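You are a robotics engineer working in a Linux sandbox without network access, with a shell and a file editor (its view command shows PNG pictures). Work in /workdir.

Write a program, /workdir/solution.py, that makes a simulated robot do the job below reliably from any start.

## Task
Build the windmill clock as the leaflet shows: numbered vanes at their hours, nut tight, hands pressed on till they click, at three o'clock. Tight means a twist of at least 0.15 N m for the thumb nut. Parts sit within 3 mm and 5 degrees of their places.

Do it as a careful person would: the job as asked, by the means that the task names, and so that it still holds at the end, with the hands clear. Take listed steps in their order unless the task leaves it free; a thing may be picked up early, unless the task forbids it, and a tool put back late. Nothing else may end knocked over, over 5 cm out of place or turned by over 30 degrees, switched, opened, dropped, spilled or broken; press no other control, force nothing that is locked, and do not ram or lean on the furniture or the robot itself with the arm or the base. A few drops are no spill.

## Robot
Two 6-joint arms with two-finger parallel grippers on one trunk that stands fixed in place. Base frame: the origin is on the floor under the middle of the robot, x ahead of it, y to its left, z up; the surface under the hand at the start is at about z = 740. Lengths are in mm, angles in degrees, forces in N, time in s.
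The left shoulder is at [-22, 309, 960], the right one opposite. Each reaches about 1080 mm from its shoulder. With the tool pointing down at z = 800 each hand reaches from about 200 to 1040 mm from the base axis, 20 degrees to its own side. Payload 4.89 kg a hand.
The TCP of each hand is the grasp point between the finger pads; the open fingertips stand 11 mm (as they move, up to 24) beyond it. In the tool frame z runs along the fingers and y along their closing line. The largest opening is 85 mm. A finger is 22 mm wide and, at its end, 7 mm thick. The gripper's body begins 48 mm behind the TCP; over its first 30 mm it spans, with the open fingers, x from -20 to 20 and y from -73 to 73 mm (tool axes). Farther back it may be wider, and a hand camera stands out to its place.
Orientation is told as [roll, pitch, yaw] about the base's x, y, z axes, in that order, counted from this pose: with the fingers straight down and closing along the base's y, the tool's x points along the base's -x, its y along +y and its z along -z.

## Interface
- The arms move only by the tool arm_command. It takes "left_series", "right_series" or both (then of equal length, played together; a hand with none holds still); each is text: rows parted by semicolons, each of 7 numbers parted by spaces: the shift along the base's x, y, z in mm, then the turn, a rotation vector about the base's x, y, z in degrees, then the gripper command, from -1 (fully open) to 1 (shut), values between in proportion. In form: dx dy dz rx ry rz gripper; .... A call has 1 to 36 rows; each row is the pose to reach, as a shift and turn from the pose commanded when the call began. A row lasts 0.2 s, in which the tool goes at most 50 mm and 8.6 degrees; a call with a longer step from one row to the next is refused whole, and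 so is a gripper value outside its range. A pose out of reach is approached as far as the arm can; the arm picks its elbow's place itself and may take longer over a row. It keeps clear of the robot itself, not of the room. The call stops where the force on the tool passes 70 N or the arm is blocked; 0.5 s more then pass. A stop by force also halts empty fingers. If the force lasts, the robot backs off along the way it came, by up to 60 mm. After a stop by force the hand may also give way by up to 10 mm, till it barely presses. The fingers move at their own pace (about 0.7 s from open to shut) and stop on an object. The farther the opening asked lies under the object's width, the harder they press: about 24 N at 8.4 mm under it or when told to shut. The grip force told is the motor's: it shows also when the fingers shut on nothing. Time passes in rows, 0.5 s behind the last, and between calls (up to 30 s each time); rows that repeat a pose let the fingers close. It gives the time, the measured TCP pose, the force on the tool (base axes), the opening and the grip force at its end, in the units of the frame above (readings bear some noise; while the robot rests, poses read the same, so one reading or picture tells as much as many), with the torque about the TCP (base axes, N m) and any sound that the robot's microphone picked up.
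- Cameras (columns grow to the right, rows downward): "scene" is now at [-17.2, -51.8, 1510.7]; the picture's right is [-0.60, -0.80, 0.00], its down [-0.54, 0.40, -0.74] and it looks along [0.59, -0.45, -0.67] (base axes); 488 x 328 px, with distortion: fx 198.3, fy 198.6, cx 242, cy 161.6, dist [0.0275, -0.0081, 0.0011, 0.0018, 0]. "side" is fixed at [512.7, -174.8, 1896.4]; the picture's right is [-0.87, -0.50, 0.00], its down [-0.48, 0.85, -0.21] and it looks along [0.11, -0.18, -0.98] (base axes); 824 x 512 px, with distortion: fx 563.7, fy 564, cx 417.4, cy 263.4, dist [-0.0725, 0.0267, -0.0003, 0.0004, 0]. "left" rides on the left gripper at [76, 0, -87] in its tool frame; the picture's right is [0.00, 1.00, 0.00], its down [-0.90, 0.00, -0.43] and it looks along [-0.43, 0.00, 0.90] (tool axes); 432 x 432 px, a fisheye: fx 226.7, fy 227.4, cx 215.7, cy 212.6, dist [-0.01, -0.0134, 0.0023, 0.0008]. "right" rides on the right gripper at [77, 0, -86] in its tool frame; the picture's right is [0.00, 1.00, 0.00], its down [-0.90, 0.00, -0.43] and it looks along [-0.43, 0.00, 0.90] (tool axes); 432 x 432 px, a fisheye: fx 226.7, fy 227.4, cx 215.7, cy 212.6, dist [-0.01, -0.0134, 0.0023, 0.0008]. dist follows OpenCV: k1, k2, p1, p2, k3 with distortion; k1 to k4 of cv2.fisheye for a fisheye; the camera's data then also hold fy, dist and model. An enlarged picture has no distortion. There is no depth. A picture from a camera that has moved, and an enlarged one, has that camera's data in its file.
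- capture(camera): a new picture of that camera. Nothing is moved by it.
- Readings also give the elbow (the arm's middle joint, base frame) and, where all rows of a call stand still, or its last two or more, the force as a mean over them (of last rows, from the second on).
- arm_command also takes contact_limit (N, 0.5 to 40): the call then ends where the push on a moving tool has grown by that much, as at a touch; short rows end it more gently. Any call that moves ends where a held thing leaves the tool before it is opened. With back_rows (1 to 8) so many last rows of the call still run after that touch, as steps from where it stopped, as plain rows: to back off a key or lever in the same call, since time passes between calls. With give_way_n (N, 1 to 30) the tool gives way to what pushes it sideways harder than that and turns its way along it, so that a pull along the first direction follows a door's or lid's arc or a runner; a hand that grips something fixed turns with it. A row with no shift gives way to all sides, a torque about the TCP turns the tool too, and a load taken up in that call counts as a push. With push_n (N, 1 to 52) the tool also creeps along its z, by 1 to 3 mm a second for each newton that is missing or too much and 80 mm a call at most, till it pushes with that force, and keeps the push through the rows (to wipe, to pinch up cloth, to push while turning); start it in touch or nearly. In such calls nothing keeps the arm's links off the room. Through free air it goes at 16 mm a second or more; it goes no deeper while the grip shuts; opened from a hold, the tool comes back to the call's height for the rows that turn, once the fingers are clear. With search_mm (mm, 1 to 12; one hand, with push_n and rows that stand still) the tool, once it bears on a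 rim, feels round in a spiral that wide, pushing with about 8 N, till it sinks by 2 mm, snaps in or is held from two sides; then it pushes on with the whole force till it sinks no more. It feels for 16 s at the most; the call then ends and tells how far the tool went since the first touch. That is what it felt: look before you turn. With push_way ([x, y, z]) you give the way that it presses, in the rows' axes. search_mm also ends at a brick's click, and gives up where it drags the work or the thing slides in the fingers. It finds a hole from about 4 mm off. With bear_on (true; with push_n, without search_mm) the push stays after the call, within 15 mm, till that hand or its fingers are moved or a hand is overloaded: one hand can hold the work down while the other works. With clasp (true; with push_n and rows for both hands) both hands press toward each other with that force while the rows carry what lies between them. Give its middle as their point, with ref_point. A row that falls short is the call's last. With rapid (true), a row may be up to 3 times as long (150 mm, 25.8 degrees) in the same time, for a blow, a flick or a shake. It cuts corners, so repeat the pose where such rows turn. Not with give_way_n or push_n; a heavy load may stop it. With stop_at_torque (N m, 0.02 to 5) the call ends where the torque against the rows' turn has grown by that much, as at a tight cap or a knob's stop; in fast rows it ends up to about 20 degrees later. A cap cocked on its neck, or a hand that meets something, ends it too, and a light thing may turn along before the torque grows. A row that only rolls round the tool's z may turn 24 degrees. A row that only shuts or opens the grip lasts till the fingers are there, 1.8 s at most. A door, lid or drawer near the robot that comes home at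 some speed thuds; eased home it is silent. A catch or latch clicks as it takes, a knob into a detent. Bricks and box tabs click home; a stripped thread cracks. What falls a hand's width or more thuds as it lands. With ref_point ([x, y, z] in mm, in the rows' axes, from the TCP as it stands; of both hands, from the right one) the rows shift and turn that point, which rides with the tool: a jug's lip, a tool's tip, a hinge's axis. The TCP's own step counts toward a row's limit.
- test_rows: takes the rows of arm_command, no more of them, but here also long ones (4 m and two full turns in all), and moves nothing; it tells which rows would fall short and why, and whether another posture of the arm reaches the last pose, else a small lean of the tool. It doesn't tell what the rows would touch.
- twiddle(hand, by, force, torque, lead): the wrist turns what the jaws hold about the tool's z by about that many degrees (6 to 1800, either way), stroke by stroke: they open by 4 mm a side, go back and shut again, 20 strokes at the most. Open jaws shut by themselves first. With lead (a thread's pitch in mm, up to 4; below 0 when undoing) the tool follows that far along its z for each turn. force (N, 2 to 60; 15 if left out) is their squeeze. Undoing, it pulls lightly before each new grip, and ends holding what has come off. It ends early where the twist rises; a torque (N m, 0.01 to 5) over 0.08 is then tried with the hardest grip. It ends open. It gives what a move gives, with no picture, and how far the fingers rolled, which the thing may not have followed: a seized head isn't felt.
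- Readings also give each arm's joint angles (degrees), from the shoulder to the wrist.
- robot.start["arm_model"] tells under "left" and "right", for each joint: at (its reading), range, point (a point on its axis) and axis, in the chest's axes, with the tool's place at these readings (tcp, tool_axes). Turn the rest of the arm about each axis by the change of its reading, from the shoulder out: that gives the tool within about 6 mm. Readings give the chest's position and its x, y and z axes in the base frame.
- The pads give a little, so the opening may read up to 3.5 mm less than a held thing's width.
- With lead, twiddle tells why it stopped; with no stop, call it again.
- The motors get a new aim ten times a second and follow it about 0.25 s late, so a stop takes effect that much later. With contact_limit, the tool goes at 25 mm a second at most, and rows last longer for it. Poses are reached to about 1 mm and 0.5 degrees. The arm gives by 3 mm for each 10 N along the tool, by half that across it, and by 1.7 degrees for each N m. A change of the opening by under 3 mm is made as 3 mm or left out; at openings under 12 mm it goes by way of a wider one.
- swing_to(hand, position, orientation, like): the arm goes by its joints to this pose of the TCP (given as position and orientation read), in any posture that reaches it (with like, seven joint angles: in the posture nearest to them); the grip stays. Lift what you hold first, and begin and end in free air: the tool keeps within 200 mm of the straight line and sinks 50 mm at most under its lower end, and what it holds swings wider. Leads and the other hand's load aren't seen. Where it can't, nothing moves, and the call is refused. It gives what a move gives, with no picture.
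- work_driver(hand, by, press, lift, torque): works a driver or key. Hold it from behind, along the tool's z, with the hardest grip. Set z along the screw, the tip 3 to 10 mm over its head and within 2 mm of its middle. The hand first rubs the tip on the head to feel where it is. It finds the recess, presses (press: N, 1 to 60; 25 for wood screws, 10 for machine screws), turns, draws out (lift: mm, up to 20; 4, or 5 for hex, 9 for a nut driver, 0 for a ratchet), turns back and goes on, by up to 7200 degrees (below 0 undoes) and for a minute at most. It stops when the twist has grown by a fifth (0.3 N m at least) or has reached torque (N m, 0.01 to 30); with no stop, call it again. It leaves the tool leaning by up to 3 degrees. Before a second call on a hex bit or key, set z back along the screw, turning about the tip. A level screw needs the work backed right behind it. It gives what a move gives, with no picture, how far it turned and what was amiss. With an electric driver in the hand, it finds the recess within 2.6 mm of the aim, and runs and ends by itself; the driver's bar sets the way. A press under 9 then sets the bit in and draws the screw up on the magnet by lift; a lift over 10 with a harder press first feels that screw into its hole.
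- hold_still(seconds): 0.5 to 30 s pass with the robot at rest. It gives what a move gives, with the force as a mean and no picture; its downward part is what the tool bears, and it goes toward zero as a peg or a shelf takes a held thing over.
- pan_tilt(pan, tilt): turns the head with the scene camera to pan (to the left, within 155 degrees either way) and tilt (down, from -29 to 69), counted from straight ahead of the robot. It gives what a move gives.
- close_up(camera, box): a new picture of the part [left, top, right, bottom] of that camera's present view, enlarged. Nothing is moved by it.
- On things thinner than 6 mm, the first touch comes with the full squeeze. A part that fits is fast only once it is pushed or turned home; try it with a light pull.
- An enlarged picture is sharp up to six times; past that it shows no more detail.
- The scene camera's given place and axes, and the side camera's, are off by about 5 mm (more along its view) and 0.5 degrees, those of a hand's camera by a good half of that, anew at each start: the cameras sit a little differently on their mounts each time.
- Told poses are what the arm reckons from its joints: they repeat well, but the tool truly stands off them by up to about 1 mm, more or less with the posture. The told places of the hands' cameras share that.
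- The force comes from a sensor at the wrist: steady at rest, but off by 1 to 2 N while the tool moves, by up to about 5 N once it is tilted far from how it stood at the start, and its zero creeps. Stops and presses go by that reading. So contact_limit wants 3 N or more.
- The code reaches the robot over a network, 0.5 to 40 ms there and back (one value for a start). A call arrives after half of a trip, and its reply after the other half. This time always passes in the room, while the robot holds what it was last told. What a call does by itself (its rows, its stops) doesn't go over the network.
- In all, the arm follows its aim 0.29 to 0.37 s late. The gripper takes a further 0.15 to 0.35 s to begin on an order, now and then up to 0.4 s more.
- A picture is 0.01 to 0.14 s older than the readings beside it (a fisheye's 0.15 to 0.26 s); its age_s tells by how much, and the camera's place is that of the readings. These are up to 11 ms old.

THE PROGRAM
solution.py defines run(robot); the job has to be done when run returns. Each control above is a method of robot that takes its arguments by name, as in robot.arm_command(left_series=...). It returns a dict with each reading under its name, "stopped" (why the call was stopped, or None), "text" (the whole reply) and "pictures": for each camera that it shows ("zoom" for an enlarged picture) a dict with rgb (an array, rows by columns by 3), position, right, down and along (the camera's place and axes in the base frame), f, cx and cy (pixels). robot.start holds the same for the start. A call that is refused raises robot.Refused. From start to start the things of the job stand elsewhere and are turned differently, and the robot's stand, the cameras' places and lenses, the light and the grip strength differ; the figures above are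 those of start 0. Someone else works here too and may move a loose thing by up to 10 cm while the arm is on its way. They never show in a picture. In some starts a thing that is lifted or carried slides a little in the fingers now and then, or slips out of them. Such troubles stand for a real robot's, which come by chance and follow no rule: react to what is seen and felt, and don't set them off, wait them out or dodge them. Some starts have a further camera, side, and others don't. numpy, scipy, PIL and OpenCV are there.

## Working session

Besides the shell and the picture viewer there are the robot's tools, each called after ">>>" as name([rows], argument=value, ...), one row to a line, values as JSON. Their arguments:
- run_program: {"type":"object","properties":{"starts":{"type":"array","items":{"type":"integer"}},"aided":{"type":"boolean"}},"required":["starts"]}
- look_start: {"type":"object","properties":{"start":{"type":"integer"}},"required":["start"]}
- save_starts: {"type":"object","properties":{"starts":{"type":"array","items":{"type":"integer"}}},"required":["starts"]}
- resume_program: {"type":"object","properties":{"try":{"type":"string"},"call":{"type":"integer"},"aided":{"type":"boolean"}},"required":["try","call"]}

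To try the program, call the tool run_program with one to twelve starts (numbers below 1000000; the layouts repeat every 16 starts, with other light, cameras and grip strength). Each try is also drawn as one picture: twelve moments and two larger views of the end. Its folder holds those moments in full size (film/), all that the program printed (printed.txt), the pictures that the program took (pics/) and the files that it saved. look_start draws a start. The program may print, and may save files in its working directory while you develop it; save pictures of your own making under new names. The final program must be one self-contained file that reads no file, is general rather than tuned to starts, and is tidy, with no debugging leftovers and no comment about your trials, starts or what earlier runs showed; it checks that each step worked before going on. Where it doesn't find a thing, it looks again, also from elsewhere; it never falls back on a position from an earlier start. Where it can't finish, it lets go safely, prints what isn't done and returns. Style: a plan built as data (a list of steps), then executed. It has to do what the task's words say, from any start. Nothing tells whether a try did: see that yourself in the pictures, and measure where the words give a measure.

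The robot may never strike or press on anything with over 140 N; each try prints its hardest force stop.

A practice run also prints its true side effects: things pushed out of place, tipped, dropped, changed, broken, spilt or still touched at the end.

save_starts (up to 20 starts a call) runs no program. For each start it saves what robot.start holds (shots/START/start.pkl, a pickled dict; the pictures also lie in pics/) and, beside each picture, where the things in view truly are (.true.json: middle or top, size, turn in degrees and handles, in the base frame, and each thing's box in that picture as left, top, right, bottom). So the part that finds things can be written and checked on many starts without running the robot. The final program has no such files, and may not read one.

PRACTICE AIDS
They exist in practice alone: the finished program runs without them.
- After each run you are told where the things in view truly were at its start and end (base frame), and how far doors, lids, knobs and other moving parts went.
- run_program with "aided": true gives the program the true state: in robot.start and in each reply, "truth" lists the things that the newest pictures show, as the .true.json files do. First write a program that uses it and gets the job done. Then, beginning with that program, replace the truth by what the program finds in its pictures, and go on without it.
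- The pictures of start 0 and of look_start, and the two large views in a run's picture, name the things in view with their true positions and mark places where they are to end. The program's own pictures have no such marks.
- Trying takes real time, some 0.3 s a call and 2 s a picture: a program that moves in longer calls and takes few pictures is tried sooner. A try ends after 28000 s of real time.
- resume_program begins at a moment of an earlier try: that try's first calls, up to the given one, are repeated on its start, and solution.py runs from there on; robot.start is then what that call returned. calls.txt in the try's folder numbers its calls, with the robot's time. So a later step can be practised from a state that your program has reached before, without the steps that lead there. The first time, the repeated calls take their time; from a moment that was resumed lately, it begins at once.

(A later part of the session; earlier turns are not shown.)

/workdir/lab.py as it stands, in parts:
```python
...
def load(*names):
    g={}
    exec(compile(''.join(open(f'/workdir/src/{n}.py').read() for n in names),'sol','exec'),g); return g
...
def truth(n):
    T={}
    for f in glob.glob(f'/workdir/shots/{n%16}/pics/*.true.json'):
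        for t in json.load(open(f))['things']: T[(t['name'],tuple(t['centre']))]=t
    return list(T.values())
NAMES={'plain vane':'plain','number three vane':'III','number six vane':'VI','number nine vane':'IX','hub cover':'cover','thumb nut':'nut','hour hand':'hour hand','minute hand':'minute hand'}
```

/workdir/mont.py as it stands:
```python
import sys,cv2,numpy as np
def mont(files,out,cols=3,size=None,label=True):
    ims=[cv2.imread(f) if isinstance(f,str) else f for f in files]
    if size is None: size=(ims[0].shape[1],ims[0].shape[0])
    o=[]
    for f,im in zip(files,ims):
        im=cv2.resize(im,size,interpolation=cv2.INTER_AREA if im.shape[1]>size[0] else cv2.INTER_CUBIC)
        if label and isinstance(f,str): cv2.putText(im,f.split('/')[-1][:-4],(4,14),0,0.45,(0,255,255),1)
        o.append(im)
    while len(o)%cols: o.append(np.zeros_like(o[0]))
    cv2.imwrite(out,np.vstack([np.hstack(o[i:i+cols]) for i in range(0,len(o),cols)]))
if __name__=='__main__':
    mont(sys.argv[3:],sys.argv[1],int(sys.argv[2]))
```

```bash
cd /workdir && python3 - <<'E'
import sys
sys.path.insert(0,'/workdir')
from lab import *
for n in range(16):
    T=truth(n)
    w=[t for t in T if 'frame' in t['name'] or 'wheel' in t['name']]
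    print(n,[ (t['name'],t['centre'],t['yaw']) for t in w][:1])
    print('   ',[(NAMES.get(t['name'],t['name']),[int(v) for v in t['centre']],t['tilt']) for t in T if t['name'] in NAMES and (t['tilt'] or t['foot_top_z'][0]<747)])
print(set(t['name'] for n in range(16) for t in truth(n)))
E
```

```text
0 []
    [('plain', [1027, -177, 749], 18)]
1 []
    [('nut', [783, -476, 750], 23)]
2 [('clock frame', [802.0, 35.0, 787.0], -90.0)]
    [('plain', [970, 510, 748], 14), ('minute hand', [894, -428, 745], 0)]
3 []
    []
4 [('clock frame', [802.0, 35.0, 787.0], -90.0)]
    [('nut', [746, -422, 751], 29)]
5 []
    [('plain', [689, 483, 754], 9), ('minute hand', [834, -452, 745], 0)]
6 [('clock frame', [852.0, -15.0, 787.0], -90.0)]
    [('plain', [757, 455, 751], 7), ('plain', [995, 450, 751], 24), ('minute hand', [901, -473, 745], 0)]
7 [('clock frame', [852.0, -15.0, 787.0], -90.0)]
    [('plain', [727, 458, 751], 7), ('cover', [931, -476, 755], 8), ('nut', [765, -495, 745], 0)]
8 []
    [('nut', [734, -495, 745], 0), ('minute hand', [890, -468, 754], 10)]
9 [('clock frame', [852.0, 35.0, 787.0], -90.0)]
    [('minute hand', [851, -465, 750], 5)]
10 []
    [('plain', [895, -58, 752], 17), ('plain', [974, -144, 753], 8), ('nut', [251, -702, 752], 39)]
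11 [('clock frame', [802.0, -15.0, 787.0], -90.0)]
    [('plain', [680, 442, 752], 18), ('minute hand', [849, -492, 745], 0)]
12 [('clock frame', [802.0, 35.0, 787.0], -90.0)]
    [('minute hand', [792, -446, 745], 0)]
13 []
    []
14 [('clock frame', [902.0, -15.0, 787.0], -90.0)]
    [('plain', [788, 443, 752], 12)]
15 []
    [('plain', [957, 457, 751], 8)]
{'clock frame', 'thumb nut', 'hub cover', 'plain vane', 'number three vane', 'number nine vane', 'hour hand', 'number six vane', 'minute hand'}
```

```bash
cd /workdir && cat runs/012_start8/printed.txt | head -40; echo; cat runs/013_start8/printed.txt | head -30; echo; cat runs/011_start8/printed.txt runs/010_start8/printed.txt | cut -c1-400 | head -30
```

```text
arrive  -0.5   0.4  -0.7   0.0   0.1   0.0 | held  -0.4   0.2  -0.6   0.0   0.0   0.0
   corr   0.5   0.2   0.6   0.0   0.0   0.0
   corr  -0.1  -0.1  -0.3   0.0   0.0   0.0
   corr  -0.1  -0.2  -0.4   0.0   0.0   0.0
   down   0.0   0.2   0.5   0.0   0.0   0.0
   down  -0.2   0.3   0.0   0.0   0.0   0.0
   still  -0.2   0.3   0.1   0.0   0.0   0.0
arrive  -0.6  -0.3  -0.1  -0.0   0.2  -0.1 | held  -0.6  -0.5   0.1  -0.0   0.2   0.0
   corr   0.4   0.6  -0.2   0.1  -0.3   0.0
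   corr   0.7  -0.3   0.1  -0.0   0.2   0.0
   corr  -0.5   0.9   0.2  -0.0   0.2   0.0
   down  -0.6   0.9  -0.2   0.1  -0.3   0.0
   down  -0.9   0.9   0.3   0.1  -0.3   0.0
   still  -0.9   0.8   0.4   0.0  -0.2   0.0
arrive  -0.3  -0.1  -0.5   0.1   0.0   0.0 | held  -0.2  -0.1  -0.2   0.1   0.0   0.0
   corr  -0.2  -0.1  -0.3   0.1   0.0   0.0
   corr  -0.2  -0.1  -0.3   0.1   0.0   0.0
   corr   0.7   0.2   1.0  -0.4  -0.1  -0.0
   down   0.8   0.1   0.8  -0.4   0.0  -0.0
   down   0.7  -0.1   1.1  -0.4   0.0  -0.0
   still   0.7  -0.1   1.1  -0.4   0.0  -0.0
arrive   0.1   0.2  -0.1  -0.1   0.3  -0.1 | held   0.1   0.3  -0.1  -0.1   0.3  -0.0
   corr   0.0   0.3   0.0  -0.0  -0.2  -0.0
   corr   0.0   0.3  -0.1  -0.0  -0.2  -0.0
   corr   0.1  -1.0  -0.3  -0.1   0.3  -0.0
   down  -0.2  -1.1   0.2  -0.1   0.3  -0.0
   down  -0.3  -0.9   0.3  -0.1   0.3  -0.0
   still  -0.3  -0.9   0.4  -0.1   0.3  -0.0
arrive  -0.3   0.0   0.1  -0.1   0.1  -0.1 | held  -0.3   0.3   0.0  -0.1   0.1  -0.0
   corr  -0.3   0.2   0.0  -0.1   0.1  -0.0
   corr   0.5  -0.4   0.0  -0.1  -0.4   0.0
   corr   0.5  -0.4   0.0   0.4   0.1   0.0
   down   0.1  -0.3  -0.5   0.4   0.1   0.0
   down   0.1  -0.4  -0.4   0.4   0.1   0.0
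   still   0.1  -0.4  -0.4   0.4   0.1   0.0

(np.float64(38.139690562350324), np.float64(151.2175410681237), np.float64(18.78242937565348)) [18.8, 62.3, 0.0, 35.2, 97.3, 90.1, -151.2]
touch 160.2 stopped in row 16 (right hand): the force on the tool c [835.0, -15.1, 839.7] [0.2, -0.2, 170.0] [-0.9, 0.5, -0.3] Mz 0.01 w 26.0 
stroke 0 166.6  [836.2, -15.6, 838.7] [-0.2, 0.1, -129.8] [-0.9, -0.5, -0.6] Mz 0.0 w 26.0 
stroke 1 182.3  [836.5, -15.1, 839.5] [0.0, 0.3, -130.0] [-0.3, -0.1, 4.3] Mz -0.02 w 3.6 
stroke 2 197.8  [836.6, -14.6, 839.3] [0.0, 0.7, -129.9] [-0.4, -0.9, 3.7] Mz -0.01 w 3.6 
stroke 3 213.2  [836.5, -15.3, 836.3] [-0.1, 0.2, -130.1] [0.2, -0.3, 0.0] Mz -0.06 w 5.6 
stroke 4 223.8 stopped in row 3 (right hand): the torque grew by the a [836.3, -15.3, 835.4] [0.0, 0.3, 155.9] [0.7, 0.2, 0.9] Mz 0.03 w 5.6 
rest 224.8  [836.3, -15.3, 835.4] [0.0, 0.2, 159.2] [-0.09, 0.4, 0.25] Mz 0.0 w 5.6 
press 226.4  [836.2, -15.3, 835.4] [0.0, 0.3, 159.2] [-1.5, -0.4, 6.9] Mz 0.02 w 5.6 
turn 227.5  [836.3, -15.3, 835.4] [-0.1, 0.4, 156.4] [-1.3, -0.6, 7.3] Mz 0.09 w 5.6 
turn 228.6  [836.4, -15.4, 835.4] [-0.1, 0.4, 153.3] [-1.7, -0.7, 7.1] Mz 0.08 w 5.6 
turn 229.7  [836.4, -15.4, 835.4] [-0.1, 0.4, 150.2] [-1.7, -0.3, 6.7] Mz 0.08 w 5.6 
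turn 230.8  [836.4, -15.4, 835.3] [-0.1, 0.4, 147.5] [-1.7, -0.6, 6.7] Mz 0.07 w 5.6 
turn 231.9  [836.4, -15.4, 835.3] [-0.2, 0.3, 144.4] [-1.7, -0.9, 7.3] Mz 0.06 w 5.6 
turn 233.0  [836.4, -15.5, 835.3] [-0.2, 0.3, 141.3] [-2.4, -0.5, 7.2] Mz 0.04 w 5.6 
turn 234.1  [836.5, -15.5, 835.3] [-0.2, 0.3, 138.5] [-2.6, -0.7, 6.7] Mz 0.05 w 5.6 
turn 235.2  [836.5, -15.7, 835.4] [-0.2, 0.3, 135.4] [-1.7, -1.0, 6.2] Mz 0.07 w 5.2 
turn 236.3  [836.5, -15.7, 835.4] [-0.2, 0.3, 132.5] [-1.8, -0.6, 6.4] Mz 0.09 w 5.6 
turn 237.4  [836.5, -15.7, 835.4] [-0.2, 0.3, 129.5] [-1.8, -0.9, 7.1] Mz 0.1 w 5.6 
turn 238.5  [836.5, -15.7, 835.4] [-0.3, 0.2, 126.5] [-2.1, -1.1, 6.7] Mz 0.1 w 5.6 
turn 239.6  [836.5, -15.8, 835.4] [-0.3, 0.2, 123.6] [-2.1, -0.9, 7.0] Mz 0.07 w 5.6 
turn 240.7  [836.5, -15.8, 835.3] [-0.3, 0.2, 120.6] [-1.7, -0.9, 6.7] Mz 0.07 w 5.6 
turn 241.8  [836.5, -15.8, 835.3] [-0.3, 0.2, 117.5] [-2.0, -1.2, 6.9] Mz 0.07 w 5.6 
open 244.1  [836.5, -15.9, 835.4] [-0.3, 0.2, 117.5] [0.1, 0.0, 0.13] Mz 0.01 w 36.0 

 t 161.8 stop stopped in row 6 (right hand): the force on the tool changed by as muc [835.9, -14.5, 847.2] [0.0, -0.1, 159.7] F [-0.4, -0.2, -0.8] M [0.07, 0.03, 0.0] w 26.0 37.9 
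nut touch; seat [835.6 -15.1 818.4] t 161.8 stop stopped in row 6 (right hand): the force on the tool changed by as muc [835.9, -14.5, 847.2] [0.0, -0.1, 159.7] F [-0.4, -0.2, -0.8] M [0.07, 0.03, 0.0] w 26.0 37.9 
roll -300 (15 s) t 166.4 stop  [835.4, -14.9, 828.9] [0.1, 0.0, -140.4] F [-2.8, -0.8, 1.9] M [0.0, -0.07, 0.02] w 26.0 38.0 
roll 300 (3 s) t 171.4 stop  [835.7, -14.9, 827.8] [0.0, 0.0, 160.0] F [0.1, -0.4, -0.1] M [0.08, 0.03, 0.0] w 36.4 0.1 
roll -300 (16 s) t 176.6 stop  [835.8, -14.8, 827.2] [-0.1, 0.0, -140.1] F [-0.6, 0.4, 4.0] M [0.01, 0.03, 0.03] w 26.0 37.8 
roll 300 (4 s) t 181.2 stop  [835.8, -14.9, 825.3] [0.1, 0.1, 159.8] F [0.5, -0.2, 0.3] M [0.04, 0.08, 0.0] w 36.4 0.1 
roll -300 (14 s) t 186.6 stop  [836.0, -14.7, 824.2] [0.0, 0.1, -140.5] F [0.0, -0.5, 3.8] M [0.01, 0.09, 0.04] w 26.0 37.8 
roll 300 (3 s) t 191.2 stop  [836.1, -14.9, 822.9] [0.1, 0.1, 160.0] F [0.1, 0.1, 0.4] M [-0.01, 0.02, -0.01] w 36.4 0.0 
roll -300 (15 s) t 196.4 stop  [836.0, -14.5, 822.1] [0.0, 0.2, -140.3] F [-0.4, -0.6, 3.9] M [0.0, 0.02, 0.03] w 26.0 37.8 
roll 300 (4 s) t 201.2 stop  [836.1, -15.0, 819.8] [0.0, 0.0, 159.9] F [0.2, -0.2, -0.1] M [0.03, 0.03, 0.01] w 36.4 0.1 
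roll -300 (15 s) t 206.4 stop  [836.0, -14.6, 819.0] [-0.1, 0.1, -140.3] F [-0.4, 0.0, 4.4] M [-0.01, 0.01, 0.02] w 26.0 38.0 
roll 300 (4 s) t 211.4 stop  [836.3, -14.9, 817.4] [-0.1, 0.2, 159.9] F [0.4, -0.1, -0.2] M [0.03, 0.07, 0.01] w 36.4 0.1 
roll -300 (8 s) t 214.1 stop stopped in row 3 (right hand): the torque grew by the amount asked; th [836.1, -14.8, 817.5] [0.0, 0.2, 129.1] F [1.0, 0.8, 0.5] M [-0.01, -0.02, 0.01] w 26.0 37.5 
 t 215.1 stop  [836.2, -14.8, 817.5] [0.0, 0.2, 130.5] F [0.7, 0.44, 0.75] M [0.03, 0.04, -0.02] w 26.0 38.0 
[18.8, 64.1, 0.0, 38.6, 102.8, 90.1, -111.7]
open t 216.4 stop  [836.1, -14.9, 817.6] [0.0, 0.2, 130.5] F [0.35, 0.09, -0.09] M [0.03, 0.05, 0.0] w 36.0 0.1 
roll 60 (2 s) t 217.9 stop  [836.1, -14.8, 817.4] [0.0, 0.1, -169.6] F [0.4, 0.0, -0.2] M [0.0, 0.08, 0.02] w 36.0 0.0 
shut t 220.2 stop  [836.2, -15.2, 817.6] [0.1, 0.2, -169.6] F [0.63, -2.0, 0.53] M [-0.07, 0.0, 0.03] w 26.0 37.8 
roll 0 (5 s) t 221.3 stop  [836.2, -15.2, 817.5] [0.0, 0.2, -169.6] F [-1.96, -2.5, 11.22] M [-0.05, 0.15, 0.01] w 26.0 38.0 
roll -60 (12 s) t 224.0 stop stopped in row 5 (right hand): the torque grew by the amount asked; th [836.1, -16.0, 817.5] [0.0, 0.2, -178.0] F [0.6, -1.3, 0.7] M [0.01, 0.03, -0.11] w 26.0 37.8 
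tight t 225.0 stop  [836.1, -16.0, 817.5] [0.0, 0.2, -177.7] F [0.36, -0.66, 0.36] M [0.03, 0.01, -0.07] w 26.0 38.2 
open t 226.3 stop  [836.1, -16.1, 817.6] [0.0, 0.2, -177.7] F [0.32, 0.08, -0.33] M [-0.02, 0.03, 0.01] w 36.0 0.1 
gripped t 236.0 stop  [835.6, -15.6, 861.5] [1.0, 0.0, -165.9] F [0.34, 0.16, -0.12] M [-0.02, 0.04, 0.01] w 0.0 30.6 
 t 160.7 stop stopped in row 17 (right hand): the force on the tool changed by as mu [836.3, -15.3, 825.7] [-0.1, -0.1, -0.1] F [0.7, -0.5, 0.7] M [0.08, 0.02, 0.01] w 26.0 37.5 
nut touch; seat [835.6 -15.1 817.4] t 160.7 stop stopped in row 17 (right hand): the force on the tool changed by as mu [836.3, -15.3, 825.7] [-0.1, -0.1, -0.1] F [0.7, -0.5, 0.7] M [0.08, 0.02, 0.01] w 26.0 37.5 
twiddle 158 t 227.7 stop  [836.2, -13.7, 823.1] [0.6, -0.6, -129.2] F [0.37, 0.19, 0.0] M [-0.05, 0.09, 0.01] w 39.2 0.1 {'fingers rolled': 1030.0, 'strokes': 7}
, tilt: [1.8, 43.1]
fingers rolled: 1030.0
strokes: 7
twiddle 119 t 293.4 stop  [836.3, -14.5, 820.8] [0.1, -0.3, -128.5] F [0.1, -0.02, -0.06] M [-0.02, 0.05, 0.01] w 39.2 0.1 {'fingers rolled': 900.0, 'strokes': 6}
```

```bash
cd /workdir && python3 - <<'E'
import sys
sys.path.insert(0,'/workdir')
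from lab import *
P=pickle.load(open('runs/005_start8/pics.pkl','rb'))
ims=[cv2.resize(P[k]['rgb'][:,:,::-1],(440,440)) for k in (3,7,11,27,29,35)]
cv2.imwrite('tmp/a.png',np.vstack([np.hstack(ims[:3]),np.hstack(ims[3:])]))
print(P[0]['rgb'].shape,P[3]['rgb'].shape)
E
```

```text
(432, 432, 3) (432, 432, 3)
```

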